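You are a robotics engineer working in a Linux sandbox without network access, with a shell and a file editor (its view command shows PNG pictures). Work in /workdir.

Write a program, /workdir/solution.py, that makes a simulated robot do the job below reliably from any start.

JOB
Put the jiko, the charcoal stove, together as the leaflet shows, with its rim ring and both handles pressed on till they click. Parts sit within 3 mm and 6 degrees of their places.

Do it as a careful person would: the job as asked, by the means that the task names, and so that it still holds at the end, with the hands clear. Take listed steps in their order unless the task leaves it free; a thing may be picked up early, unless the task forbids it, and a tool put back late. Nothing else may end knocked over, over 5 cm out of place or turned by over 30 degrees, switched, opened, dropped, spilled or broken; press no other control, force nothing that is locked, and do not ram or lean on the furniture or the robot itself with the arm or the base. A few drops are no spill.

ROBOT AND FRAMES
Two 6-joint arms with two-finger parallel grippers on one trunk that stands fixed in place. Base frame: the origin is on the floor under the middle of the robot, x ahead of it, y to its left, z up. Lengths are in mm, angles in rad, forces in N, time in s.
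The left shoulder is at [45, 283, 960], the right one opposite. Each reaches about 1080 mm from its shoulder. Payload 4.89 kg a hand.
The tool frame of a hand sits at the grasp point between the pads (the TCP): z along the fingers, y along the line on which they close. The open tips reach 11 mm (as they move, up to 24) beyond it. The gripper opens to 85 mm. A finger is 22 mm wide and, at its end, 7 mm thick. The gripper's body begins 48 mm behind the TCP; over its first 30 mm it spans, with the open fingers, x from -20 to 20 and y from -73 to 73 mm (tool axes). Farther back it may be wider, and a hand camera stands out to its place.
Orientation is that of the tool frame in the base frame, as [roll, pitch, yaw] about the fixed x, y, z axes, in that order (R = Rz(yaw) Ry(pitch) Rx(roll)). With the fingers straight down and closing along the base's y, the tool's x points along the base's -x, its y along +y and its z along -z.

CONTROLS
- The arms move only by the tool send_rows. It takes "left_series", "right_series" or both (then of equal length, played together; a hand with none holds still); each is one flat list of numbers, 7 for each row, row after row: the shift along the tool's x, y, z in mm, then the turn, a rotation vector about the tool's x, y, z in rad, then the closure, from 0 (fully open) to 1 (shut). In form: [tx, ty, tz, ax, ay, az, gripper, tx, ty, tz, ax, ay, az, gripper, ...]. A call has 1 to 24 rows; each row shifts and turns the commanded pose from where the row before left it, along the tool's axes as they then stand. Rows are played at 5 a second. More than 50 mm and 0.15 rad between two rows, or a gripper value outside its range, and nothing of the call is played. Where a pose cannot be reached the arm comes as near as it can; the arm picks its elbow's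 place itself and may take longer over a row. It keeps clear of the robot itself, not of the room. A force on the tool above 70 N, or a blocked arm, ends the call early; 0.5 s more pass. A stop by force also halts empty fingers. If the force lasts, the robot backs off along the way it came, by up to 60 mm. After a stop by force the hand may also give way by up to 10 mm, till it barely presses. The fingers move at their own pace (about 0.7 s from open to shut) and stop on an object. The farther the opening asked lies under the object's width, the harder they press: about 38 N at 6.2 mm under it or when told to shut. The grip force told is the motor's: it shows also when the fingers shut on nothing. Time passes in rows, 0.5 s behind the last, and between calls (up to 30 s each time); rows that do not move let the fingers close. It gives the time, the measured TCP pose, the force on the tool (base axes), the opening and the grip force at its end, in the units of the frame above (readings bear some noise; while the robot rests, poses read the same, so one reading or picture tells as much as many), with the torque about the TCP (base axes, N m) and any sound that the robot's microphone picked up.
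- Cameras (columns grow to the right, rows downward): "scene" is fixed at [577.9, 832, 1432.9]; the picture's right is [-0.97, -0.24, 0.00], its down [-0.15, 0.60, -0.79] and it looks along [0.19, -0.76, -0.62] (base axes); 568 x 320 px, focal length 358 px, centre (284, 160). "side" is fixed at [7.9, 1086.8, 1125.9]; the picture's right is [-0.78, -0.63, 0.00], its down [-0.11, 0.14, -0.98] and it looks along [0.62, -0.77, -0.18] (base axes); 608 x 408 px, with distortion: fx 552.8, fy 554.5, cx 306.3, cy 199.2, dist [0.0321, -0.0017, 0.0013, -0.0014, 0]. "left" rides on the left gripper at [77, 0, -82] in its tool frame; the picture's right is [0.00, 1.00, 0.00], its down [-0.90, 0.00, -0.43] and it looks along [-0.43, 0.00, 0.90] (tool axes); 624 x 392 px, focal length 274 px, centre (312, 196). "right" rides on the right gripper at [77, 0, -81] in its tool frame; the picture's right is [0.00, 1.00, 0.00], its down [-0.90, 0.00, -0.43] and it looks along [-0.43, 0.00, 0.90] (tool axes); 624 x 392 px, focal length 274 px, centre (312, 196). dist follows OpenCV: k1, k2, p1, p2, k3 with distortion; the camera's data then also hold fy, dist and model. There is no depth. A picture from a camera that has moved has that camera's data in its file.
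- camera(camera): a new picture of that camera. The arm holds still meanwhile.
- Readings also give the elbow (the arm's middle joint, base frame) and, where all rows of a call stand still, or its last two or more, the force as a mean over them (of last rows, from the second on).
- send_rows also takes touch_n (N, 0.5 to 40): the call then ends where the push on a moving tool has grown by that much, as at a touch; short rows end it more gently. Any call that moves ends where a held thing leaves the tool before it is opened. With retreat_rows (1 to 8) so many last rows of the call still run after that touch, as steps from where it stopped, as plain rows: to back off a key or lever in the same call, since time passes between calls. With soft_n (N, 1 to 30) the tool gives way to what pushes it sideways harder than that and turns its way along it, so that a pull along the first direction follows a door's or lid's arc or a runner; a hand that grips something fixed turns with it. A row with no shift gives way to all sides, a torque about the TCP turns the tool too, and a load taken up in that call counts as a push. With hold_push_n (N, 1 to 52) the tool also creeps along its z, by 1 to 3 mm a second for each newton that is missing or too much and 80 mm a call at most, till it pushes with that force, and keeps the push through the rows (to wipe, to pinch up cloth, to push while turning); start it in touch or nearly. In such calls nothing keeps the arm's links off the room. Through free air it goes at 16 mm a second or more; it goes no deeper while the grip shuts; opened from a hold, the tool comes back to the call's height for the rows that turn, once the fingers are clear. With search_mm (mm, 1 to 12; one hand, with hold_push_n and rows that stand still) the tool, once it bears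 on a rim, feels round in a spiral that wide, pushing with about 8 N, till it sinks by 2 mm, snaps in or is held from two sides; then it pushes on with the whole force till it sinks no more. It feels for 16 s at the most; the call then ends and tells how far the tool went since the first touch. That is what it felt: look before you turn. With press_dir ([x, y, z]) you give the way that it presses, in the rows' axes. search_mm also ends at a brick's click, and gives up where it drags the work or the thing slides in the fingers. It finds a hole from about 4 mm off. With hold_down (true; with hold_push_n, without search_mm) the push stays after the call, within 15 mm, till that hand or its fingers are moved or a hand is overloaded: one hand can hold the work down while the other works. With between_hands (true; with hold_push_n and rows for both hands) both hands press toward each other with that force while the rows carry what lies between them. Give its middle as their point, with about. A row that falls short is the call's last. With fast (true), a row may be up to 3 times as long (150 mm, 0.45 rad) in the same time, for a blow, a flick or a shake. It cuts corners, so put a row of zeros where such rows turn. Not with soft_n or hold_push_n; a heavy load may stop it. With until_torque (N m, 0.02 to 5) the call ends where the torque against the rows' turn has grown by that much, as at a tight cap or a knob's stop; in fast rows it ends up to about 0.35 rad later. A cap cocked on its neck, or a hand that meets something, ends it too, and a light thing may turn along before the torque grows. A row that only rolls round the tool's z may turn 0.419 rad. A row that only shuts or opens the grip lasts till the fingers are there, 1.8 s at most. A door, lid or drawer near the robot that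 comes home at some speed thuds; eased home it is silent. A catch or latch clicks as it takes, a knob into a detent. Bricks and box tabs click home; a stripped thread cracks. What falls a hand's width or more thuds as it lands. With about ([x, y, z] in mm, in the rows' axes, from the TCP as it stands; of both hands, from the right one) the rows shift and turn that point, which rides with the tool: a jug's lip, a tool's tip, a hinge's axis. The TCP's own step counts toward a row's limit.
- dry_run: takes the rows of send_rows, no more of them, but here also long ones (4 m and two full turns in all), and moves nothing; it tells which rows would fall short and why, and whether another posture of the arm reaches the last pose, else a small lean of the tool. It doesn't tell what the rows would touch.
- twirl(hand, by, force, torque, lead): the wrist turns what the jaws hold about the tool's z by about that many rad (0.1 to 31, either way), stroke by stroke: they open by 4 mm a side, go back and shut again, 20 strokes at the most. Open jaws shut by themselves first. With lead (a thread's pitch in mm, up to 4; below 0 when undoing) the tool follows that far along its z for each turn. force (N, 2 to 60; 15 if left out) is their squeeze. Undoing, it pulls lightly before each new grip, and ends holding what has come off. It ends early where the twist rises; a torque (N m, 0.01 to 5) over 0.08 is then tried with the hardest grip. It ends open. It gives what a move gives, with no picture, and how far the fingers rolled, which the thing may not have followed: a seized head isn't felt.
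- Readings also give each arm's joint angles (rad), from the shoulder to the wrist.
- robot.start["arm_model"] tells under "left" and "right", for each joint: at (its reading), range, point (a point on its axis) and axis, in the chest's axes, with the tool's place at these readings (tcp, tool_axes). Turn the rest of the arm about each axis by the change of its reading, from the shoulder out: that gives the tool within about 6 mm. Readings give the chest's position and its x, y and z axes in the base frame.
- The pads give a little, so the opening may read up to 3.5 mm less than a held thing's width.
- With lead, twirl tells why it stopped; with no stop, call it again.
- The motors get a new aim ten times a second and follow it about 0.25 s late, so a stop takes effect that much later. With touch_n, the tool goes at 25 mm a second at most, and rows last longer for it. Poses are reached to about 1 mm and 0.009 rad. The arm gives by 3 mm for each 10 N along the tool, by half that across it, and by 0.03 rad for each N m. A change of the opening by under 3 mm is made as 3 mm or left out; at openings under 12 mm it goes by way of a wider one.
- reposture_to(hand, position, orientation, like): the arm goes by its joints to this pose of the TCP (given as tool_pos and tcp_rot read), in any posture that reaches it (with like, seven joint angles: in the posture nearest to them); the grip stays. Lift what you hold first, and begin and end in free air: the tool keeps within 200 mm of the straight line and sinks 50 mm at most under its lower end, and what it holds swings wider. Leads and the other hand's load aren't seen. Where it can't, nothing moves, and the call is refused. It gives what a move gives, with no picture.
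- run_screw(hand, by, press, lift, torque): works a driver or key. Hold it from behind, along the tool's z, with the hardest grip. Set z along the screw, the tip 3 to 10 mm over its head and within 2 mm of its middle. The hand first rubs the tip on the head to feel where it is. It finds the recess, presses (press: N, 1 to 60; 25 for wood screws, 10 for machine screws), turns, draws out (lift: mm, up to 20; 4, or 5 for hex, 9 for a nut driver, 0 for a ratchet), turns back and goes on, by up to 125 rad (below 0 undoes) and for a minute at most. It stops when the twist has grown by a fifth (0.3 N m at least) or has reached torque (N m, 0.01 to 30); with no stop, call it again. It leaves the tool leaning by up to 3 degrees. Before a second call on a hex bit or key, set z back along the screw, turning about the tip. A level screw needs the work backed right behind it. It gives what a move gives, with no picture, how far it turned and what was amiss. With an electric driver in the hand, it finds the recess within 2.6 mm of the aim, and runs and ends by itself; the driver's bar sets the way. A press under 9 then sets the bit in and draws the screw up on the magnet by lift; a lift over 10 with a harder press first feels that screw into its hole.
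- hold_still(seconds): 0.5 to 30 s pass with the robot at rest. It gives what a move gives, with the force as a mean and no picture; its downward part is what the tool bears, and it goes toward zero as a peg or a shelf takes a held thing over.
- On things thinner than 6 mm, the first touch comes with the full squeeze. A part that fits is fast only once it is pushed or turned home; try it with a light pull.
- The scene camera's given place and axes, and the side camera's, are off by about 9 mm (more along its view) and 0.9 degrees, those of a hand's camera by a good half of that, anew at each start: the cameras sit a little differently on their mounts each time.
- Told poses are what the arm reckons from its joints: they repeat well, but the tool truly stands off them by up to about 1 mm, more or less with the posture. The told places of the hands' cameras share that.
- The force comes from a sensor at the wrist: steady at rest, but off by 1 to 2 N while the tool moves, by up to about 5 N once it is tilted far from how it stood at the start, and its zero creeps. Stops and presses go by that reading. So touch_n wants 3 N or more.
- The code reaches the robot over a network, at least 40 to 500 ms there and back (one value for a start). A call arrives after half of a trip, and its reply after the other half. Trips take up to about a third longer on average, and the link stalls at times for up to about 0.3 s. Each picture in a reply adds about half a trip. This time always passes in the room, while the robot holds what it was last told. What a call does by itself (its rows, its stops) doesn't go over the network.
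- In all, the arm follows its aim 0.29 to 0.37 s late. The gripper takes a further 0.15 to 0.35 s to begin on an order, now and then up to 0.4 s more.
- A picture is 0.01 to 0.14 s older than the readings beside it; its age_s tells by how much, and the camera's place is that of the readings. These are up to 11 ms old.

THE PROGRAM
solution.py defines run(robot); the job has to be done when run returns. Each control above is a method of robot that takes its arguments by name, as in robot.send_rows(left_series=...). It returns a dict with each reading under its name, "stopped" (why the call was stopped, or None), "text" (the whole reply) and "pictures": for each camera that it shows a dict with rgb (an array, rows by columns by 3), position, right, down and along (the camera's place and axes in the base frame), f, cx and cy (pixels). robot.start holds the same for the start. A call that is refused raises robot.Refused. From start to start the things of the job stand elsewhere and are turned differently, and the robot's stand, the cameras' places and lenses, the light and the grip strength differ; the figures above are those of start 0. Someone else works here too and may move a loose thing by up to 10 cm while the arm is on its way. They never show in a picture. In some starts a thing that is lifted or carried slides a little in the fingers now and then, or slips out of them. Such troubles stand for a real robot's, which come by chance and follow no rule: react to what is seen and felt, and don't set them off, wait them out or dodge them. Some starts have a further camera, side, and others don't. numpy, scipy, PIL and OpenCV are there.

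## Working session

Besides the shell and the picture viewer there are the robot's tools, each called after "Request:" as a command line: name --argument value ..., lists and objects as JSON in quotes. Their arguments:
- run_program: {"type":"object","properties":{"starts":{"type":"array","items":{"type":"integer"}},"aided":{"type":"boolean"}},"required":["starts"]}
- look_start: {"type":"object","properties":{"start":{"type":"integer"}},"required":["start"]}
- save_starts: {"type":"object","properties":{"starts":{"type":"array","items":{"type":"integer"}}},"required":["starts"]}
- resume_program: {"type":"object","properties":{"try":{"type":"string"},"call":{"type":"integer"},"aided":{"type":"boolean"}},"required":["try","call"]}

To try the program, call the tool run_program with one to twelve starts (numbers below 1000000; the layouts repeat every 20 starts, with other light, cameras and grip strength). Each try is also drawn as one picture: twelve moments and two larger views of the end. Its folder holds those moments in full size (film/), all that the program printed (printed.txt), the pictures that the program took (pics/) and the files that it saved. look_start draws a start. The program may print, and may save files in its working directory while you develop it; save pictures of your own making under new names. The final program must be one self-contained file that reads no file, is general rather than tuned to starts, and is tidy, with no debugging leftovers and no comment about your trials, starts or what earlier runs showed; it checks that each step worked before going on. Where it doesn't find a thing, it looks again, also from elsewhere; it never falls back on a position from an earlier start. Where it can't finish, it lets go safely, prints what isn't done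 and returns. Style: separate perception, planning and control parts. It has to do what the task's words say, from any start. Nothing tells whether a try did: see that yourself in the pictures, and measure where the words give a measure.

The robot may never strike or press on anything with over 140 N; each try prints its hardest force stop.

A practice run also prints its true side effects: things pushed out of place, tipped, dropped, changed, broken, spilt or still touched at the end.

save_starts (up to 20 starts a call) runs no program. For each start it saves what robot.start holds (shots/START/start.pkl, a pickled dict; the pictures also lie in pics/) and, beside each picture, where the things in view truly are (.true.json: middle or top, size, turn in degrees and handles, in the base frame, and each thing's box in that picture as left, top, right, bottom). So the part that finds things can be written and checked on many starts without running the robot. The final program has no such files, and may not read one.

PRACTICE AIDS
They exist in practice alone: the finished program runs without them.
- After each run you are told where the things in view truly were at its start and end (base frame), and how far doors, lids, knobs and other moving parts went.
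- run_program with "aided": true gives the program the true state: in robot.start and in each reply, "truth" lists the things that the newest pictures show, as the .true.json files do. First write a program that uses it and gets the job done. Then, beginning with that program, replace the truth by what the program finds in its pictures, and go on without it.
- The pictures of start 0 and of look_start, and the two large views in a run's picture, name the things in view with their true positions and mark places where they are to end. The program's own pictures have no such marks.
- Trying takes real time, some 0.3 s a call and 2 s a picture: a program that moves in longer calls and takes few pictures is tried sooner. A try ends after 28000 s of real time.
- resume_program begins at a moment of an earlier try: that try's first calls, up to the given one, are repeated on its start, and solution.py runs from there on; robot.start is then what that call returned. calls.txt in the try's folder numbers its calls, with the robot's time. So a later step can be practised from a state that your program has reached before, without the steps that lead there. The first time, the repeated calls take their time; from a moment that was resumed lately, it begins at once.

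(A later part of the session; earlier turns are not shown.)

```bash
cd /workdir && cat src/40_perception.py src/45_world.py
```

```text
# =====================================================================================
# Perception: colours, searching for a thing, fitting its edges
# =====================================================================================

# Mean and spread of each material's redness, blueness and brightness, relative to the table top.
TINTS = {"table": ((0.0, 0.01, 0.0), (0.03, 0.035, 0.25)),
         "board": ((0.173, -0.46, 0.15), (0.025, 0.06, 0.3)),
         "wood": ((0.307, -0.55, -0.15), (0.032, 0.13, 0.3)),
         "clay": ((0.6, -0.49, -0.35), (0.06, 0.09, 0.33)),
         "green": ((-0.55, -0.42, -0.62), (0.14, 0.08, 0.27)),
         "steel": ((0.18, -0.09, 0.15), (0.025, 0.08, 0.35)),
         "black": ((0.2, -0.17, -1.0), (0.06, 0.09, 0.33))}
ANY_TINT, OUTSIDE = -1, -2
TINT_NUMBERS = {name: number for number, name in enumerate(TINTS)}
HALO = 9.0  # how far round a thing its tint should no longer show
RECOGNISED, SURE = 0.5, 0.72  # likenesses at which a thing counts as seen, and as seen beyond doubt


def tint_numbers(shape, mirror=ANY_TINT):
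    """The tint of each solid of a shape, then OUTSIDE (for a ray that hits none). Mirroring ones get the given tint."""
    numbers = {**TINT_NUMBERS, "mirror": mirror, None: ANY_TINT}
    return np.array([numbers[solid.tint] for solid in shape.solids] + [OUTSIDE])


def unblocked(blockers, eye, points, slack=3.0):
    """Which points can be seen from the eye past the blockers, each a (shape, pose)."""
    reach = np.linalg.norm(points - eye, axis=1)
    rays = (points - eye) / reach[:, None]
    free = np.ones(len(points), bool)
    for shape, place in blockers:
        free &= shape.cast(apply(inv(place), eye), rays @ place[:3, :3])[0] > reach - slack
    return free


class Picture:
    """A picture from a hand's camera, with where the robot stood when it was taken."""

    def __init__(self, photo, arm, arms):
        self.arm, self.tool, self.opening = arm, arm.pose, arm.width
        self.focal, self.centre = float(photo["f"]), np.array([photo["cx"], photo["cy"]]) - 0.5
        self.rgb = np.ascontiguousarray(photo["rgb"], np.uint8)
        if photo.get("dist") is not None:
            lens = [np.array([[self.focal, 0, self.centre[0]], [0, fy, self.centre[1]], [0, 0, 1]])
                    for fy in (photo.get("fy", self.focal), self.focal)]
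            self.rgb = cv2.undistort(self.rgb, lens[0], np.array(photo["dist"], float), None, lens[1])
        self.size = np.array(self.rgb.shape[1::-1])
        self.robot = [(fingers_shape(round(arm.width)), arm.pose)]
        self.robot += [placed for other in arms if other is not arm for placed in other.shapes()]
        self.nudge = np.eye(4)  # how far the camera truly was from where the arm reckoned

    @property
    def camera(self):
        return self.tool @ self.arm.mount @ self.nudge

    def shades(self):
        return np.sqrt(self.rgb.astype(np.float32) + 4) * 16

    def tints(self):
        """For each tint and pixel, the chance (0 to 255) that the pixel shows it."""
        red, green, blue = np.log((cv2.GaussianBlur(self.rgb.astype(np.float32), (3, 3), 0.6) + 6)
                                  / np.float32(self.arm.table_colour + 6)).transpose(2, 0, 1)
        features = red - green + (blue - green) / 2, blue - green, (red + green + blue) / 3
        odds = np.array([1 / np.square(np.square(1 + sum(((f - m) / s) ** 2 for f, m, s in zip(features, mean, spread)) / 5))
                         / float(np.prod(spread)) for mean, spread in TINTS.values()])
        return (255 * odds / (odds.sum(axis=0) + 0.1)).astype(np.uint8)

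    def project(self, points):
        """The pixels of points, as (columns, rows), and which of the points are in view."""
        back = inv(self.camera).astype(points.dtype)
        q = (back[:3, :3] @ points.reshape(-1, 3).T + back[:3, 3:]).reshape(3, *points.shape[:-1])
        u, v = (q[i] / np.maximum(q[2], 1) * self.focal + float(self.centre[i]) for i in (0, 1))
        return (u, v), (q[2] > 20) & (u > 3) & (v > 3) & (u < self.size[0] - 4) & (v < self.size[1] - 4)

    def indices(self, pixels):
        """The places of pixels in the flattened picture."""
        u, v = (np.clip(along + 0.5, 0, float(size - 1)).astype(np.int32) for along, size in zip(pixels, self.size))
        return v * self.size[0] + u

    def chance(self, tint, pixels):
        return self.tints.take(tint * self.size.prod() + self.indices(pixels)) / np.float32(255)

    def cover(self, shapes):
        """A mask of the pixels that the shapes, each a (shape, pose), cover."""
        v, u = np.mgrid[2:self.size[1] + 5:5, 2:self.size[0] + 5:5]
        rays = np.stack([u - self.centre[0], v - self.centre[1], np.full(u.shape, self.focal)], axis=-1).reshape(-1, 3)
        covered = ~unblocked(shapes, self.camera[:3, 3], apply(self.camera, rays * 10)).reshape(u.shape)
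        return cv2.resize(np.uint8(covered), None, fx=5, fy=5)[:self.size[1], :self.size[0]]


def table_colour(pictures, height):
    """The colour of the blue-green table top in these pictures."""
    ground = np.array(list(itertools.product(range(550, 1000, 8), range(-650, 650, 8), [height])), float)
    colours = []
    for picture in pictures:
        pixels, seen = picture.project(ground)
        colours.append(cv2.blur(picture.rgb, (5, 5)).reshape(-1, 3)[picture.indices(pixels)[seen]])
    colours = np.concatenate(colours).astype(float)
    red, green, blue = colours.T
    blueness = np.where((blue > 0.8 * green) & (green > 35), (blue + green) / (2 * red + 1), 0)
    return np.median(colours[blueness > np.percentile(blueness, 95) - 0.14], axis=0)


class Outline:
    """The edges of a thing that a picture should show, matched to the edges that it does show."""

    def __init__(self, picture, thing, others):
        shape = thing.kind.shape
        eye = apply(inv(thing.pose), picture.camera[:3, 3])
        points, tangents = shape.edges(eye, int(np.clip(np.linalg.norm(eye - shape.middle) * 4 / picture.focal, 2, 7)))
        keep = picture.project(apply(thing.pose, points))[1]
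        keep &= np.linalg.norm(np.cross(unit(points - eye), tangents), axis=1) > 0.2
        keep[keep] = unblocked([(shape, np.eye(4))], eye, points[keep], 0.5)
        points, tangents = points[keep], tangents[keep]
        aside = unit(np.cross(points - eye, tangents)) * np.linalg.norm(points - eye, axis=1)[:, None] / picture.focal
        blockers = picture.robot + [(other.kind.shape, other.pose) for other in others if other is not thing]
        keep = unblocked(blockers, picture.camera[:3, 3], apply(thing.pose, np.concatenate(
            [points - 2 * aside, points + 2 * aside]))).reshape(2, -1).all(axis=0)
        self.picture, self.thing, self.points, self.tangents = picture, thing, points[keep], tangents[keep]
        self.sides = [tint_numbers(shape)[shape.cast(eye, unit(self.points + way * aside[keep] - eye))[1]] for way in (-1.2, 1.2)]
        self.is_crease = ((self.sides[0] == self.sides[1]) | (np.minimum(*self.sides) == ANY_TINT))

    def match(self, reach):
        """Per edge point: pixels to the matching edge, trust in it, and how the pixel moves with thing and camera."""
        picture = self.picture
        relative = inv(picture.camera) @ self.thing.pose
        q = apply(relative, self.points)
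        normals = unit(np.cross(q, self.tangents @ relative[:3, :3].T)[:, :2])
        steps = np.arange(-reach - 2, reach + 2.01, 0.5)
        lines = (q[:, :2] / q[:, 2:] * picture.focal + picture.centre)[:, None] + steps[:, None] * normals[:, None]
        along = normals[:, None, ::-1] * [1, -1]
        profile = sum(cv2.remap(picture.shades, np.float32(lines + k * along), None, cv2.INTER_CUBIC,
                                borderMode=cv2.BORDER_REPLICATE) for k in (-1.5, 0, 1.5)) / 3
        slope = np.linalg.norm(profile[:, 4:-2] - profile[:, 2:-4], axis=2)
        before, strength, after = slope[:, :-2], slope[:, 1:-1], slope[:, 2:]
        agreement = 1.0
        for own, facing, pixels in ((*self.sides, lines[:, :-8]), (*self.sides[::-1], lines[:, 8:])):
            tint = np.where(own == OUTSIDE, facing, own)[:, None]
            chance = picture.chance(np.maximum(tint, 0), (pixels[..., 0], pixels[..., 1]))
            agreement = agreement * np.where(tint < 0, 0.7, np.where(own[:, None] == OUTSIDE, 1 - chance, chance))
        score = np.minimum(strength, 28) * (0.25 + agreement) * np.exp(-(steps[4:-4] / reach) ** 2)
        score *= (strength > before) & (strength >= after)
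        best = np.arange(len(q)), score.argmax(axis=1)
        a, b, c = before[best], strength[best], after[best]
        offset = steps[4:-4][best[1]] + np.clip(0.25 * (a - c) / np.minimum(a - 2 * b + c, -1e-6), -0.25, 0.25)
        trust = np.clip((b - 4) / 12, 0, 1) * (0.4 + 0.6 * agreement[best]) * (score[best] > 0)
        pull = np.column_stack([normals, -(normals * q[:, :2]).sum(axis=1) / q[:, 2]]) * picture.focal / q[:, 2:]
        local = pull @ relative[:3, :3]
        return (offset, trust, np.hstack([local, np.cross(self.points - self.thing.kind.shape.middle, local)]),
                -np.hstack([pull, np.cross(q, pull)]))


def spread(mm, degrees, axes=np.eye(4)):
    """How unsure a pose is, as a matrix that turns six unit errors into a twist.

    The standard deviations, one number or one for each axis, hold along and about the given axes.
    """
    rotation, lever = axes[:3, :3], np.cross(axes[:3, 3], axes[:3, :3].T).T
    return np.block([[rotation, lever], [0 * rotation, rotation]]) * np.r_[
        np.broadcast_to(mm, 3), np.radians(np.broadcast_to(degrees, 3))]


def fit(doubts, pictures, others, reaches=(6, 4, 2.5, 2, 1.5), shake=None, mounts=()):
    """Moves things till their edges lie on those in the pictures.

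    doubts: for each thing to move, the spread of its present pose; others: things that may hide them;
    shake: for some pictures, the spread of the camera's pose, if it is less sure than usual;
    mounts: arms whose cameras' mounts are fitted too.
    """
    spreads = {**doubts, **{p: spread(0.5, 0.08) for p in pictures}, **(shake or {}), **{a: spread(5, 0.6) for a in mounts}}
    slots = {item: np.arange(6 * i, 6 * i + 6) for i, item in enumerate(spreads)}
    stiffness = block_diag(*[np.linalg.inv(s @ s.T) for s in spreads.values()])
    moved = np.zeros(len(stiffness))
    for picture in pictures:
        picture.nudge = np.eye(4)
    for number, reach in enumerate(reaches):
        if number in (0, len(reaches) // 2):
            outlines = [Outline(picture, thing, [*others, *doubts]) for picture in pictures for thing in doubts]
        terms = []
        for outline in (o for o in outlines if len(o.points) > 3):
            offset, trust, by_thing, by_camera = outline.match(reach)
            items = [(outline.thing, by_thing), (outline.picture, by_camera), (outline.picture.arm, by_camera)]
            items = [(slots[item], rate) for item, rate in items if item in slots]
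            terms.append((offset, trust * np.where(outline.is_crease, 0.5, 1),
                          np.concatenate([s for s, _ in items]), np.hstack([rate for _, rate in items])))
        step = np.zeros(len(moved))
        for scale in reach * np.array([1, 0.7, 0.5, 0.4, 0.35, 0.35]):
            matrix, vector = stiffness.copy(), -stiffness @ moved
            for offset, trust, slot, rate in terms:
                weighted = rate.T * (2 * trust / (1 + ((offset - rate @ step[slot]) / scale) ** 2) ** 2)
                matrix[np.ix_(slot, slot)] += weighted @ rate
                vector[slot] += weighted @ offset
            step = np.linalg.solve(matrix, vector)
        moved += step
        for thing in doubts:
            thing.pose = thing.pose @ about(thing.kind.shape.middle, twist(step[slots[thing]]))
        for picture in pictures:
            picture.nudge = picture.nudge @ twist(step[slots[picture]])
        for arm in mounts:
            arm.mount = arm.mount @ twist(step[slots[arm]])


def likeness(thing, pictures, others):
    """How well the pictures show the thing where it is believed to be.

    Gives a share, from 0 (not at all) to 1, and the support: by how much the edges seen outweigh those missed.
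    """
    shape = thing.kind.shape
    points, normals, which = shape.skin(shape.radius / 14)
    tints = tint_numbers(shape)[which]
    points, normals = apply(thing.pose, points), normals @ thing.pose[:3, :3].T
    blockers = [(shape, thing.pose)] + [(other.kind.shape, other.pose) for other in others if other is not thing]
    edges, colours, support = np.array([0.0, 4.0]), np.array([0.0, 1.0]), 0.0
    for picture in pictures:
        outline = Outline(picture, thing, others)
        if len(outline.points) <= 3:
            continue
        offset, trust = outline.match(2.5)[:2]
        met = (np.abs(offset) < 1) & (trust > 0.1)
        edges += met[~outline.is_crease].sum(), (~outline.is_crease).sum()
        support += (met * np.sqrt(trust) * (1 - offset ** 2 / 2) - np.where(outline.is_crease, 0.25, 0.4)).sum()
        eye = picture.camera[:3, 3]
        pixels, seen = picture.project(points)
        facing = (unit(eye - points) * normals).sum(axis=1)
        seen &= (facing > 0.1) & (tints >= 0)
        seen[seen] = unblocked(blockers + picture.robot, eye, points[seen], 1.0)
        colours += picture.chance(np.maximum(tints, 0), pixels)[seen] @ facing[seen], facing[seen].sum()
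    return edges[0] / edges[1] * min(1.0, 1.5 * colours[0] / colours[1]), support


def overlap(a, b):
    """Whether two things would take up much of the same room."""
    if a.kind is b.kind:
        return np.linalg.norm(a.middle - b.middle) < 0.4 * a.kind.shape.radius
    if {a.kind, b.kind} == {BODY, PAN}:  # the pan's room is no part of the body's shape
        return False
    return (b.kind.shape.distance(apply(inv(b.pose), a.points(300))) < -4).mean() > 0.1


def sample_tints(shape, count, usable=True):
    """Some of the usable points of the skin, their normals and their tints; even small patches of a tint get a good share."""
    points, normals, which = shape.skin(shape.radius / 18)
    tints = tint_numbers(shape, TINT_NUMBERS["steel"])[which]
    share = usable * (tints >= 0) / np.sqrt(np.bincount(tints + 1)[tints + 1])
    chosen = np.random.default_rng(0).choice(len(points), count, p=share / share.sum())
    return points[chosen], normals[chosen], tints[chosen]


def probes(shape, count):
    """Points just under the surface, and the tints that should show there."""
    points, normals, tints = sample_tints(shape, count)
    return points - 0.8 * normals, tints


def halo(shape, count, way):
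    """Points beside a shape that lies this way, and the tints that should not show there."""
    points, normals, _ = shape.skin(shape.radius / 18)
    overhead = shape.middle + 5000 * way[2, :3]
    beside = np.isinf(shape.cast(overhead, unit(points + 0.6 * HALO * normals - overhead))[0])
< truncated lines 261-304 >
... 400)]

    def table_top(self):
        """The outline of the table top within the arms' reach."""
        hull = cv2.convexHull(np.concatenate(self.patches("table", self.table, 0)))
        return cv2.approxPolyDP(hull, 5, True)[:, 0].astype(float)

    def boards(self, shake):
        """The boards on which the parts are laid out."""
        rectangles = [cv2.minAreaRect(patch) for patch in self.patches("board", self.table + BOARD_THICKNESS, 60)]
        tries = [max((self.judge(kind, shift(*centre, self.table) @ turn(Z, yaw) @ twin, spread(4, (0.3, 0.3, 3)), shake)
                      for kind in BOARDS for twin in around(Z, 90)), key=first) for centre, _, yaw in rectangles]
        return [best for best in tries if best[1] > RECOGNISED]

    def sweep(self, kind, area, floors):
        """The spots inside the area (a polygon) where the kind may lie on one of the floors, the likeliest first.

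        Each spot comes as a list of poses, one for each way of lying that fits there.
        """
        cell = float(np.clip(kind.shape.radius / 14, 3.5, 8))
        rim = int((kind.shape.radius + HALO) / cell) + 2
        xs, ys = (np.arange(low - rim * cell, high + rim * cell, cell) for low, high in zip(area.min(axis=0), area.max(axis=0)))
        grid = np.stack(np.meshgrid(xs, ys, indexing="ij"), axis=-1)
        inner = grid[rim:-rim, rim:-rim]
        view = functools.cache(lambda tint, level: self.top_view(tint, grid, self.table + level * 2 * cell) ** 2)
        best = np.full((len(kind.resting), *inner.shape[:2]), -np.inf)
        choice, places = np.zeros(best.shape, int), []
        for w, way in enumerate(kind.resting):
            samples = [(*probes(kind.shape, 60), 1 / 60), (*halo(kind.shape, 30, way), -0.6 / 30)]
            for floor, yaw in itertools.product(floors, [0] if kind.is_round and abs(way[2, 2]) > 0.99 else range(0, 360, 12)):
                place = turn(Z, yaw) @ way
                places.append(shift(*-apply(place, kind.shape.middle)[:2], floor) @ place)
                total = np.zeros(inner.shape[:2], np.float32)
                for points, tints, weight in samples:
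                    for (x, y, z), tint in zip(apply(places[-1], points), tints):
                        i, j = rim + round(x / cell), rim + round(y / cell)
                        total += weight * view(tint, round((z - self.table) / (2 * cell)))[i:i + len(total), j:j + total.shape[1]]
                choice[w][total > best[w]] = len(places) - 1
                best[w] = np.maximum(best[w], total)
        best[:, ~Prism([area], 0, 1).encloses(inner.reshape(-1, 2)).reshape(inner.shape[:2])] = -np.inf
        while best.max() > 0.03:
            peak = np.unravel_index(best.argmax(), best.shape)[1:]
            near = np.linalg.norm(inner - inner[peak], axis=-1) < 0.8 * kind.shape.radius
            tops = [(score[near].max(), score[near].argmax(), chosen[near]) for score, chosen in zip(best, choice)]
            yield [shift(*inner[near][i]) @ places[chosen[i]] for score, i, chosen in tops if score > 0.7 * best.max()]
            best[:, near] = -np.inf

    def polish(self, kind, place, doubt, turns=()):
        """The pose near this one whose colours fit best, found by varying the best tries again and again."""
        points, tints = probes(kind.shape, 150)
        centred_on = pose(kind.shape.middle)

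        def merit(poses):
            p = apply_each(poses, points)
            return self.evidence(tints, p).sum(axis=1) - np.maximum(self.table - 2 - p[..., 2].min(axis=1), 0)

        variants = np.array([np.eye(4), *turns])
        parents, count = place @ variants, 120
        for generation in range(10):
            steps = self.dice.normal(size=(count, 6)) @ doubt.T * self.dice.uniform(0.1, 1, (count, 1)) * 0.85 ** generation
            changes = np.tile(np.eye(4), (count, 1, 1))
            changes[:, :3, 3], changes[:, :3, :3] = steps[:, :3], Rotation.from_rotvec(steps[:, 3:]).as_matrix()
            children = parents[self.dice.integers(len(parents), size=count)] @ centred_on @ changes @ inv(centred_on)
            children = np.concatenate([parents, children, parents[0] @ variants])
            parents = children[np.argsort(-merit(children))[:8]]
        return parents[0]

    def judge(self, kind, place, doubt, shake=None):
        """Fits a thing to the pictures from this pose on. Gives its support, its likeness and the thing."""
        thing = Thing(kind, place)
        pictures = [picture for picture in self.pictures if picture.project(thing.points())[1].mean() > 0.2]
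        fit({thing: doubt}, pictures, self.known, (6, 4, 2.5, 1.5),
            shake=None if shake is None else dict.fromkeys(pictures, shake))
        if thing.points(300)[:, 2].min() < self.table - 6 or any(overlap(thing, other) for other in self.known):
            return -np.inf, 0.0, thing
        return *likeness(thing, pictures, self.known)[::-1], thing

    def identify(self, kind, places, doubt, shake=None):
        """Judges these poses and those near them with the best colours, then the twins of the best. Gives the best of all."""
        places = [*places, *(self.polish(kind, place, doubt, kind.turns) for place in places)]
        best = max((self.judge(kind, place, doubt, shake) for place in places), key=first)
        twins = [self.judge(kind, best[2].pose @ twin, doubt, shake) for twin in (UPRIGHT, *kind.twins) if best[1] > 0.25]
        return max([best, *twins], key=first)

    def find(self, kind, area, floors, count=1, guesses=(), shake=None):
        """Up to `count` things of this kind that the pictures show well, each with its support and likeness."""
        found = []
        doubt = spread((6, 6, min(6, 5 * kind.tilt) + np.ptp(floors) / 12), (kind.tilt, kind.tilt, 10))
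        for places in itertools.chain(guesses, itertools.islice(self.sweep(kind, area, floors), count + 4)):
            best = self.identify(kind, places, doubt, shake)
            rivals = [other for other in found if overlap(best[2], other[2])]
            if best[1] > RECOGNISED and all(best[0] > other[0] for other in rivals):
                found = sorted([best, *(other for other in found if other not in rivals)], key=first, reverse=True)[:count]
            if len(found) == count and all(share > SURE for _, share, _ in found):
                break
        return found


class World:
    """What is believed about the table and the things on it, and how pictures change that belief."""

    def __init__(self, arms):
        self.arms, self.things, self.body = arms, [], None
        self.table = 760.0  # the height of a usual table, till the body shows the true one
        self.top = Prism([rectangle(450, 1100, -750, 750)], -1, 0)  # its outline
        self.far = 1000.0  # things that are no part of the job may stand beyond this x

    def other(self, arm):
        return self.arms[arm is self.arms[0]]

    def besides(self, *things):
        return [thing for thing in self.things if thing not in things]

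    def loose(self, kind):
        return [thing for thing in self.things if thing.kind is kind and thing.seat is None]

    def seated(self):
        return [thing for thing in self.things if thing.seat is not None]

    def occupant(self, seat):
        return next((thing for thing in self.things if thing.seat is seat), None)

    def missing(self, kind):
        return sum(seat.kind is kind for seat in SEATS) - sum(thing.kind is kind for thing in self.things)

    def on_body(self, thing):
        """A thing's pose in the body's frame."""
        return inv(self.body.pose) @ thing.pose

    def is_over_body(self, thing):
        return np.linalg.norm((thing.middle - self.body.pose[:3, 3])[:2]) < 150 and thing.points(300)[:, 2].min() > self.table + 40

    def whole(self, thing):
        """The shape of a thing; that of the body takes in the parts on it."""
        if thing is not self.body:
            return thing.kind.shape
        return Shape(*[solid.moved(self.on_body(part)) for part in (thing, *self.seated()) for solid in part.kind.shape.solids])

    def margin(self, points):
        """How far inside the table's outline the points are."""
        return -self.top.outline_distance(np.reshape(points, (-1, 3))[:, :2])

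    def area(self, near=None, reach=150.0):
        """Where things may lie: on the table, this side of the far limit and, if asked, near a point."""
        low, high = self.top.low[:2], np.array([self.far - 10, self.top.high[1]])
        if near is not None:
            near = np.clip(near[:2], low, high)
            low, high = np.maximum(low, near - reach), np.minimum(high, near + reach)
        window = np.float32(rectangle(low[0], high[0], low[1], high[1]))
        return cv2.intersectConvexConvex(np.float32(self.top.a), window)[1][:, 0].astype(float)

    def floors(self, near=None):
        """The heights at which a part may lie: on the table, on a board and, near the stove, on its levels."""
        by_stove = near is not None and np.linalg.norm((near - self.body.pose[:3, 3])[:2]) < 150
        return self.table + np.array([1, BOARD_THICKNESS, *((60, 78, 98, 118, 136) if by_stove else ())])

    def let_fall(self, thing):
        """Takes a part that has left a hand to lie on whatever is under it."""
        points = thing.points(300)
        for drop in np.arange(0, max(points[:, 2].min() - self.table, 0) + 1, 2.0):
            if any(other.kind.shape.distance(apply(inv(other.pose), points - (drop + 2) * Z)).min() < -1 for other in self.besides(thing)):
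                break
        thing.pose, thing.tries = shift(z=-drop) @ thing.pose, 0

    def move(self, thing, place):
        """Puts a thing at this pose. The body stays level on the table and takes along all that is on it."""
        if thing is self.body:
            place = shift(*place[:2, 3], self.table) @ turn(Z, bearing(place[:3, 0]))
            for part in self.seated():
                part.pose = place @ inv(thing.pose) @ part.pose
        thing.pose = place
        for arm in self.arms:
            if arm.load is thing:
                arm.grip.tool = inv(place) @ arm.pose

    def read_scene(self, pictures):
        """From the first pictures: the table, where the cameras sit on the hands, and the things."""
        for arm in self.arms:
            arm.table_colour = table_colour([picture for picture in pictures if picture.arm is arm], self.table)
        self.things, self.body, shake = [], None, spread(3, 0.3)
        search = Search(pictures, [], self.table - 60)
        self.add(search, search.find(BODY, self.area(), self.table + np.arange(-50, 51, 25), shake=shake))
        if not self.things:
            return
        self.body = self.things[0]
        self.calibrate(pictures)
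        self.top = Prism([Search(pictures, [], self.table).table_top()], -1, 0)
        search = Search(pictures, self.things, self.table, self.top)
        self.far = max(self.far, self.body.pose[0, 3] + 120)
        for kind in (LINER, GRATE, RING):
            self.add(search, search.find(kind, self.area(), [self.table + 5], shake=shake))
        self.add(search, search.boards(shake))
        self.calibrate(pictures)
        self.look_for((PAN, REST, HANDLE), pictures)

    def add(self, search, found):
        things = [thing for _, _, thing in found]
        self.things += things
        search.pass_over(things)

    def calibrate(self, pictures):
        fit({thing: spread(8, 2) for thing in self.things}, pictures, [], (10, 7, 5, 3, 2, 1.5), mounts=self.arms)
        self.table = self.body.pose[2, 3]
        self.move(self.body, self.body.pose)

    def look_for(self, kinds, pictures, near=None, reach=150.0):
        """Adds the parts of these kinds that are missing, where the pictures show them."""
        search = Search(pictures, self.things, self.table, self.top)
        for kind in kinds:
            stands = [[board.pose @ place] for board in self.things for held, place in board.kind.stands if held is kind]
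            if self.missing(kind):
                self.add(search, search.find(kind, self.area(near, reach), self.floors(near), self.missing(kind), stands))

    def locate(self, thing, pictures):
        """Measures a loose part anew, weighing the other ways in which it might lie. Tells whether it was seen."""
        search = Search(pictures, self.besides(thing), self.table)
        doubt = spread(4, 6)
        tries = [search.identify(thing.kind, [thing.pose], doubt)]
        if max(tries, key=first)[1] < SURE:
            tries += search.find(thing.kind, self.area(thing.middle), self.floors(thing.middle))
        return self.accept(thing, tries)

    def locate_body(self, pictures):
        """Searches for the body, with all that is on it, round its last place. Tells whether it was seen."""
        kind = Kind("stove", self.whole(self.body), [UPRIGHT], turns=BODY.turns, twins=BODY.twins, tilt=BODY.tilt)
        search = Search(pictures, self.besides(self.body, *self.seated()), self.table)
        return self.accept(self.body, search.find(kind, self.area(self.body.middle), [self.table], guesses=[[self.body.pose]]))

    def accept(self, thing, tries):
        _, share, best = max(tries, key=first, default=(0, 0, None))
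        thing.lost = share <= RECOGNISED
        if not thing.lost:
            self.move(thing, best.pose)
        return not thing.lost

    def doubt(self, thing):
        """How a thing may have moved unseen: the body along the table, a part between the pads or along its socket."""
        if thing is self.body:
            return spread((2, 2, 0.7), (0.15, 0.15, 1.5))
        for arm in self.arms:
            if arm.load is thing:
                return spread((2.5, 0.8, 2.5), (1.5, 5, 1.5), pose(-thing.kind.shape.middle) @ arm.grip.tool)
        if thing.seat is not None and thing.seat.play is not None:
            return spread(0.6 + 3 * np.abs(thing.seat.way), thing.seat.play)
        return spread(2.5, 3)

    def track(self, thing, pictures):
        """Follows a thing from where it was believed to be. Tells whether it was seen."""
        search = Search(pictures, self.besides(thing), self.table)
        doubt, shake = self.doubt(thing), spread(1, 0.15)
        tries = [search.judge(thing.kind, thing.pose, doubt, shake)]
        if tries[0][1] < SURE:
            tries.append(search.judge(thing.kind, search.polish(thing.kind, thing.pose, 3 * doubt), doubt, shake))
        return self.accept(thing, tries)

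    def refine(self, things, pictures):
        """Measures things finely against each other, as the hand that took the first picture has to meet them."""
        copies = {Thing(thing.kind, thing.pose): self.doubt(thing) for thing in things}
        shake = {**dict.fromkeys(pictures, spread(1.2, 0.2)), pictures[0]: spread(0.1, 0.03)}
        fit(copies, pictures, self.besides(*things), (4, 2.5, 2, 1.5), shake)
        for thing, measured in zip(things, copies):
            self.move(thing, measured.pose)
```

```bash
cd /workdir && sed -n 255,308p src/40_perception.py; cat src/20_robot_model.py src/60_control.py
```

```text
def halo(shape, count, way):
    """Points beside a shape that lies this way, and the tints that should not show there."""
    points, normals, _ = shape.skin(shape.radius / 18)
    overhead = shape.middle + 5000 * way[2, :3]
    beside = np.isinf(shape.cast(overhead, unit(points + 0.6 * HALO * normals - overhead))[0])
    points, normals, tints = sample_tints(shape, count, beside)
    return points + HALO * normals, tints


class Search:
    """Finds things by their colours in several pictures, passing over what is known to be there.

    table: the height that nothing lies under; top: if given, the outline outside which nothing is looked at.
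    """

    def __init__(self, pictures, known, table, top=None):
        self.pictures, self.known, self.table = pictures, [], table
        self.open = [np.ones(picture.rgb.shape[:2], bool) if top is None else
                     cv2.erode(picture.cover([(Shape(top), shift(z=table))]), np.ones((5, 5))) > 0 for picture in pictures]
        for mask, picture in zip(self.open, pictures):
            mask &= cv2.dilate(picture.cover(picture.robot), np.ones((5, 5))) == 0
        self.dice = np.random.default_rng(0)
        self.pass_over(known)

    def pass_over(self, things):
        self.known += things
        shapes = [(thing.kind.shape, thing.pose) for thing in things if thing.kind not in BOARDS]
        for mask, picture in zip(self.open, self.pictures if shapes else ()):
            mask &= cv2.dilate(picture.cover(shapes), np.ones((5, 5))) == 0

    def evidence(self, tint, points):
        """The chance that the points have the tint, going by the pictures that show them."""
        points, total, views = np.float32(points), np.float32(0), np.float32(0.5)
        for mask, picture in zip(self.open, self.pictures):
            pixels, seen = picture.project(points)
            seen &= mask.take(picture.indices(pixels))
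            total, views = total + seen * picture.chance(tint, pixels), views + seen
        return total / views

    def top_view(self, tint, grid, height):
        return self.evidence(tint, np.insert(grid, 2, height, axis=-1))

    def patches(self, tint, height, joining):
        """The wide level patches of a tint, each as points; gaps of up to `joining` mm don't part them."""
        grid = np.stack(np.meshgrid(np.arange(300.0, 1150, 4), np.arange(-900.0, 900, 4), indexing="ij"), axis=-1)
        tinted = cv2.morphologyEx(np.uint8(self.top_view(TINT_NUMBERS[tint], grid, height) > 0.45), cv2.MORPH_OPEN, np.ones((3, 3)))
        labels = cv2.connectedComponents(cv2.dilate(tinted, np.ones((joining // 4 + 1,) * 2)))[1]
        sizes = np.bincount(labels.ravel(), tinted.ravel())
        return [np.float32(grid[(labels == label) & (tinted > 0)]) for label in np.flatnonzero(sizes > 400)]

    def table_top(self):
        """The outline of the table top within the arms' reach."""
        hull = cv2.convexHull(np.concatenate(self.patches("table", self.table, 0)))
# =====================================================================================
# The robot: shape of a hand, kinematics of an arm
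# =====================================================================================

DOWN = np.diag([-1.0, 1.0, -1.0])  # the tool's axes with the fingers straight down
FULL_OPENING = 85.3
STIFFNESS = 1.9  # N for each mm by which an arm gives
ACROSS_HAND = pose(rotation=np.column_stack([Y, Z, X]))


def finger_joint(width):
    """Where a finger is hinged to its link, as (y, z) of the tool."""
    out = 37.0 - (FULL_OPENING - width) / 2
    return np.array([13.2 + out, np.sqrt(57.5 ** 2 - out ** 2) - 77.5])


def finger_reach(width):
    """How far the finger tips reach beyond the TCP."""
    return finger_joint(width)[1] + 44.5


@functools.lru_cache(maxsize=100)
def fingers_shape(width):
    """The fingers and the gripper's body at an opening in whole mm."""
    root, joint = np.array([13.2, -77.5]), finger_joint(width)
    swing = turn(Z, bearing(joint - root) - bearing((37.0, 44.0)))[:2, :2]
    crank = np.array([30.6, -83.5])
    elbow = crank + swing @ [31.5, -3.8]
    pieces = [(joint + rectangle(-7.4, -0.4, 7, 44.5), 11),
              (joint + [(-5, 7), (-0.4, 34), (4, 28), (4, 5), (20, -1), (22, -11), (-5, -5)], 8),
              (strip(root, joint, 12), 19.5),
              (strip(joint + [18, -6.5], elbow, 11), 9),
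              (strip(crank, elbow, 13), 11)]
    fingers = [Prism([np.array(outline) * [side, 1]], -half, half, ACROSS_HAND)
               for outline, half in pieces for side in (1, -1)]
    return Shape(*fingers, box(-30, 30, -43, 43, -110, -65))


@functools.lru_cache(maxsize=100)
def hand_shape(width):
    """The whole hand, with its camera."""
    return Shape(*fingers_shape(width).solids, rod(39, -190, -105),
                 box(-17, 17, -17, 17, -32, 0, shift(77, 0, -81.6) @ turn(Y, -25.5)), box(35, 75, -8, 8, -124, -98))


@functools.lru_cache(maxsize=100)
def hand_points(width):
    """Points on the hand's surface, densest at the finger tips."""
    solids = hand_shape(width).solids
    return np.concatenate([Shape(*solids[:2]).edges(Z, 5)[0], Shape(*solids[:4]).skin(7)[0],
                           Shape(*solids[4:10]).skin(11)[0], Shape(*solids[10:]).skin(17)[0]])


class Arm:
    """An arm's kinematics and its latest readings. The left arm is the right one mirrored."""

    SHOULDER = np.array([60.0, -420.0, 960.0])
    UPPER, FORE, ASIDE, WRIST, HAND = 425.0, 392.0, 134.0, 100.0, 242.0
    # Comfortable ranges of: trunk joint, shoulder, elbow, and the tool's pitch, sway and spin.
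    LOWEST = np.array([-1.2, -1.0, 0.3, -1.6, -1.15, -2.95])
    HIGHEST = np.array([1.2, 1.8, 2.5, 1.0, 1.15, 2.95])

    def __init__(self, side):
        self.side = side
        self.outward = 1.0 if side == "left" else -1.0
        self.mirror = np.diag([1.0, -self.outward, 1.0, 1.0])
        self.pose = np.eye(4)
        self.width = FULL_OPENING
        self.force = np.zeros(3)
        self.closure = 0.0
        self.mount = np.eye(4)  # the camera in the tool's frame
        self.table_colour = None  # as this camera sees it
        self.load = None  # the thing in the hand
        self.grip = None  # how it is held

    @property
    def hold(self):
        """The load's pose in the tool's frame."""
        return inv(self.grip.tool)

    def angles(self, poses):
        """The six angles named above for each tool pose; out of reach, the elbow's is below zero."""
        t = self.mirror @ np.reshape(poses, (-1, 4, 4)) @ self.mirror
        wrist = t[:, :3, 3] - self.HAND * t[:, :3, 2] - self.SHOULDER
        ahead = np.sqrt(np.maximum(wrist[:, 0] ** 2 + wrist[:, 1] ** 2 - self.ASIDE ** 2, 1))
        trunk = np.arctan2(wrist[:, 1], wrist[:, 0]) - np.arctan2(self.ASIDE, ahead)
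        local = Rotation.from_rotvec(np.outer(-trunk, Z)).as_matrix() @ t[:, :3, :3] @ DOWN
        pitch = np.arctan2(local[:, 0, 2], local[:, 2, 2])
        sway = -np.arcsin(np.clip(local[:, 1, 2], -1, 1))
        spin = np.arctan2(local[:, 1, 0], local[:, 1, 1])
        u, v = ahead - self.WRIST * np.cos(pitch), wrist[:, 2] + self.WRIST * np.sin(pitch)
        c = (u * u + v * v - self.UPPER ** 2 - self.FORE ** 2) / (2 * self.UPPER * self.FORE)
        elbow = np.where(c < 1, np.arccos(np.clip(c, -1, 1)), 1 - c)
        shoulder = np.arctan2(u, v) - np.arctan2(self.FORE * np.sin(elbow), self.UPPER + self.FORE * np.cos(elbow))
        return np.column_stack([trunk, shoulder, elbow, pitch, sway, spin])

    def slack(self, poses):
        """How far (rad) each pose stays inside the comfortable ranges; below zero if outside."""
        q = self.angles(poses)
        return np.minimum(q - self.LOWEST, self.HIGHEST - q).min(axis=1)

    def coordinates(self, poses):
        """Position, pitch, sway and spin: a straight line in these never winds up the wrist."""
        return np.column_stack([np.reshape(poses, (-1, 4, 4))[:, :3, 3], self.angles(poses)[:, 3:]])

    def tool_poses(self, coordinates):
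        local = Rotation.from_euler("YXZ", coordinates[:, 3:]).as_matrix()
        position = coordinates[:, :3] * self.mirror.diagonal()[:3]
        x, y, _ = (position - self.SHOULDER).T
        trunk = np.arctan2(y, x) - np.arcsin(np.clip((self.ASIDE - self.HAND * local[:, 1, 2]) / np.hypot(x, y), -1, 1))
        t = np.tile(np.eye(4), (len(local), 1, 1))
        t[:, :3, :3] = Rotation.from_rotvec(np.outer(trunk, Z)).as_matrix() @ local @ DOWN
        t[:, :3, 3] = position
        return self.mirror @ t @ self.mirror

    def links(self, poses):
        """The links behind the hand as (one end, other end, radius), for each tool pose."""
        t = self.mirror @ np.reshape(poses, (-1, 4, 4)) @ self.mirror
        trunk, shoulder, _, pitch = self.angles(poses)[:, :4, None].transpose(1, 0, 2)
        ahead, aside = np.cos(trunk) * X + np.sin(trunk) * Y, np.cos(trunk) * Y - np.sin(trunk) * X
        fingers, forward = t[:, :3, 2], np.cos(pitch) * ahead - np.sin(pitch) * Z
        elbow = self.SHOULDER + self.UPPER * (np.sin(shoulder) * ahead + np.cos(shoulder) * Z)
        third = t[:, :3, 3] - self.HAND * fingers
        second = third - self.WRIST * forward
        first = second - 127 * aside
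        links = [(self.SHOULDER + 138 * aside, elbow + 138 * aside, 58), (elbow + 200 * aside, elbow - 50 * aside, 62),
                 (elbow + 7 * aside, first, 45), (first - 55 * aside, second, 43),
                 (second - 55 * forward, third, 43), (third - 55 * fingers, third + 55 * fingers, 42)]
        flip = self.mirror.diagonal()[:3]
        return [(a * flip, b * flip, radius) for a, b, radius in links]

    def balls(self, poses):
        """Balls that fill the links: their centres for each tool pose, and their radii."""
        links, counts = self.links(poses), (8, 5, 12, 6, 5, 4)
        centres = [np.linspace(*np.broadcast_arrays(a, b), count, axis=1) for (a, b, _), count in zip(links, counts)]
        return np.concatenate(centres, axis=1), np.repeat([radius for _, _, radius in links], counts)

    def shapes(self, tool=None, width=None):
        """Hand and links as (shape, pose), where they are or as they would be."""
        tool = self.pose if tool is None else tool
        rods = [rod(radius, 0, np.linalg.norm(b[0] - a[0]), frame(a[0], b[0] - a[0], [0.3, 0.5, 0.8]))
                for a, b, radius in self.links(tool)]
        return [(hand_shape(round(self.width if width is None else width)), tool), (Shape(*rods), np.eye(4))]


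# =====================================================================================
# Control: the only part that talks to the robot
# =====================================================================================

class Driver:
    """Plays tool paths, works the grippers and keeps the arms' readings up to date."""

    def __init__(self, robot):
        self.robot = robot
        self.arms = [Arm("left"), Arm("right")]
        self.clicked = False  # whether a click was heard since this was last cleared
        self.read(robot.start)
        for arm in self.arms:
            arm.closure = float(np.clip(1 - arm.width / FULL_OPENING, 0, 1))
            photo = self.photo(arm)
            arm.mount = inv(arm.pose) @ frame(photo["position"], photo["along"], photo["right"])

    def read(self, reply):
        for arm in self.arms:
            arm.pose = pose(reply[f"{arm.side}_tool_pos"],
                            Rotation.from_euler("xyz", reply[f"{arm.side}_tcp_rot"]).as_matrix())
            arm.width = float(np.clip(reply[f"{arm.side}_width"], 0, FULL_OPENING))
            arm.force = np.array(reply[f"{arm.side}_force"], float)
            if arm.load is not None:
                arm.load.pose = arm.pose @ arm.hold
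        self.clicked |= any(word in str(reply.get("heard", "")) for word in ("snap", "click"))

    def photo(self, arm):
        return self.robot.camera(camera=arm.side)["pictures"][arm.side]

    def play(self, paths, **options):
        """Runs each arm through its tool poses, one a row. Returns why it stopped early, or None."""
        count = max(map(len, paths.values()))
        rows = {}
        for arm, poses in paths.items():
            poses = [arm.pose, *poses, *[poses[-1]] * (count - len(poses))]
            rows[arm] = [[*untwist(inv(a) @ b), arm.closure] for a, b in zip(poses, poses[1:])]
        for begin in range(0, count, 24):
            series = {f"{arm.side}_series": [float(v) for row in rows[arm][begin:begin + 24] for v in row] for arm in rows}
            try:
                reply = self.robot.send_rows(**series, **options)
            except self.robot.Refused as refusal:
                raise Setback(f"a move was refused: {refusal}") from None
            self.read(reply)
            for arm in self.arms:
                if arm.load is not None and not arm.grip.is_filled(arm.width):
                    raise Setback(f"the {arm.load.kind.name} left the {arm.side} hand")
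            if reply["stopped"]:
                return reply["stopped"]
        return None

    def set_openings(self, widths):
        """Opens or shuts the hands, given by arm, and waits for the fingers."""
        closures = {arm: float(np.clip(1 - width / FULL_OPENING, 0, 1)) for arm, width in widths.items()}
        changed = [arm for arm in closures if abs(closures[arm] - arm.closure) > 0.01]
        for arm in changed:
            arm.closure = closures[arm]
        if changed:
            self.play({arm: [arm.pose] * 4 for arm in changed})

    def slide(self, goals, step=10.0, **options):
        """Moves straight to the goals, at most `step` mm a row. Returns why it stopped early, or None."""
        gaps = np.array([gap(arm.pose, goal) for arm, goal in goals.items()])
        count = int(max(gaps[:, 0].max() / step, gaps[:, 1].max() / min(step / 2, 6))) + 1
        paths = {arm: [blend(arm.pose, goal, min(i + 1, count) / count) for i in range(count + 1)] for arm, goal in goals.items()}
        return self.play(paths, **options)

    def settle(self, arm, goal, point=(0, 0, 0), touch=6.0):
        """Moves straight to a goal close by, then takes up what a point of the tool's frame is still off."""
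        stopped = self.slide({arm: goal}, touch_n=touch) if gap(arm.pose, goal)[1] > 0.6 else None
        for _ in range(3):
            miss = apply(goal, point) - apply(arm.pose, point)
            if stopped or np.linalg.norm(miss) < 0.35:
                break
            stopped = self.slide({arm: pose(miss) @ arm.pose}, touch_n=touch)
        if stopped:
            raise Setback(f"the {arm.side} hand met something: {stopped}")

    def follow(self, arm, path):
        """Runs through a path in free air and comes to rest at its end."""
        stopped = self.play({arm: [*path, path[-1]]})
        if not stopped and gap(arm.pose, path[-1])[0] > 2.5:
            stopped = self.slide({arm: path[-1]})
        if stopped:
            raise Setback(f"the {arm.side} arm was stopped on its way: {stopped}")

    def push(self, arm, way, force, **options):
        """Creeps along a direction till the tool pushes with this force."""
        self.play({arm: [arm.pose] * 2}, hold_push_n=force, press_dir=[float(v) for v in arm.pose[:3, :3].T @ way], **options)

    def press(self, arms, way, most):
        """Pushes along a direction, a little harder at a time, till it clicks or each hand gives `most` N; then lets up."""
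        free = {arm: arm.force for arm in arms}

        def pushes():
            return {arm: (free[arm] - arm.force) @ way for arm in arms}

        for _ in range(14):
            going = [arm for arm, push in pushes().items() if push < most]
            if self.clicked or not going or self.slide({arm: pose(2.5 * way) @ arm.pose for arm in going}):
                break
        self.slide({arm: pose(-way * (max(push, 0) / STIFFNESS + 1.5)) @ arm.pose for arm, push in pushes().items()})

    def relax(self, arm, free):
        """Gives way to the level push on the tool, till the force reads as it did in free air."""
        for _ in range(3):
            push = (arm.force - free) * [1, 1, 0]
            if np.linalg.norm(push) > 3:
                self.slide({arm: pose(push / (3 * STIFFNESS)) @ arm.pose})
```

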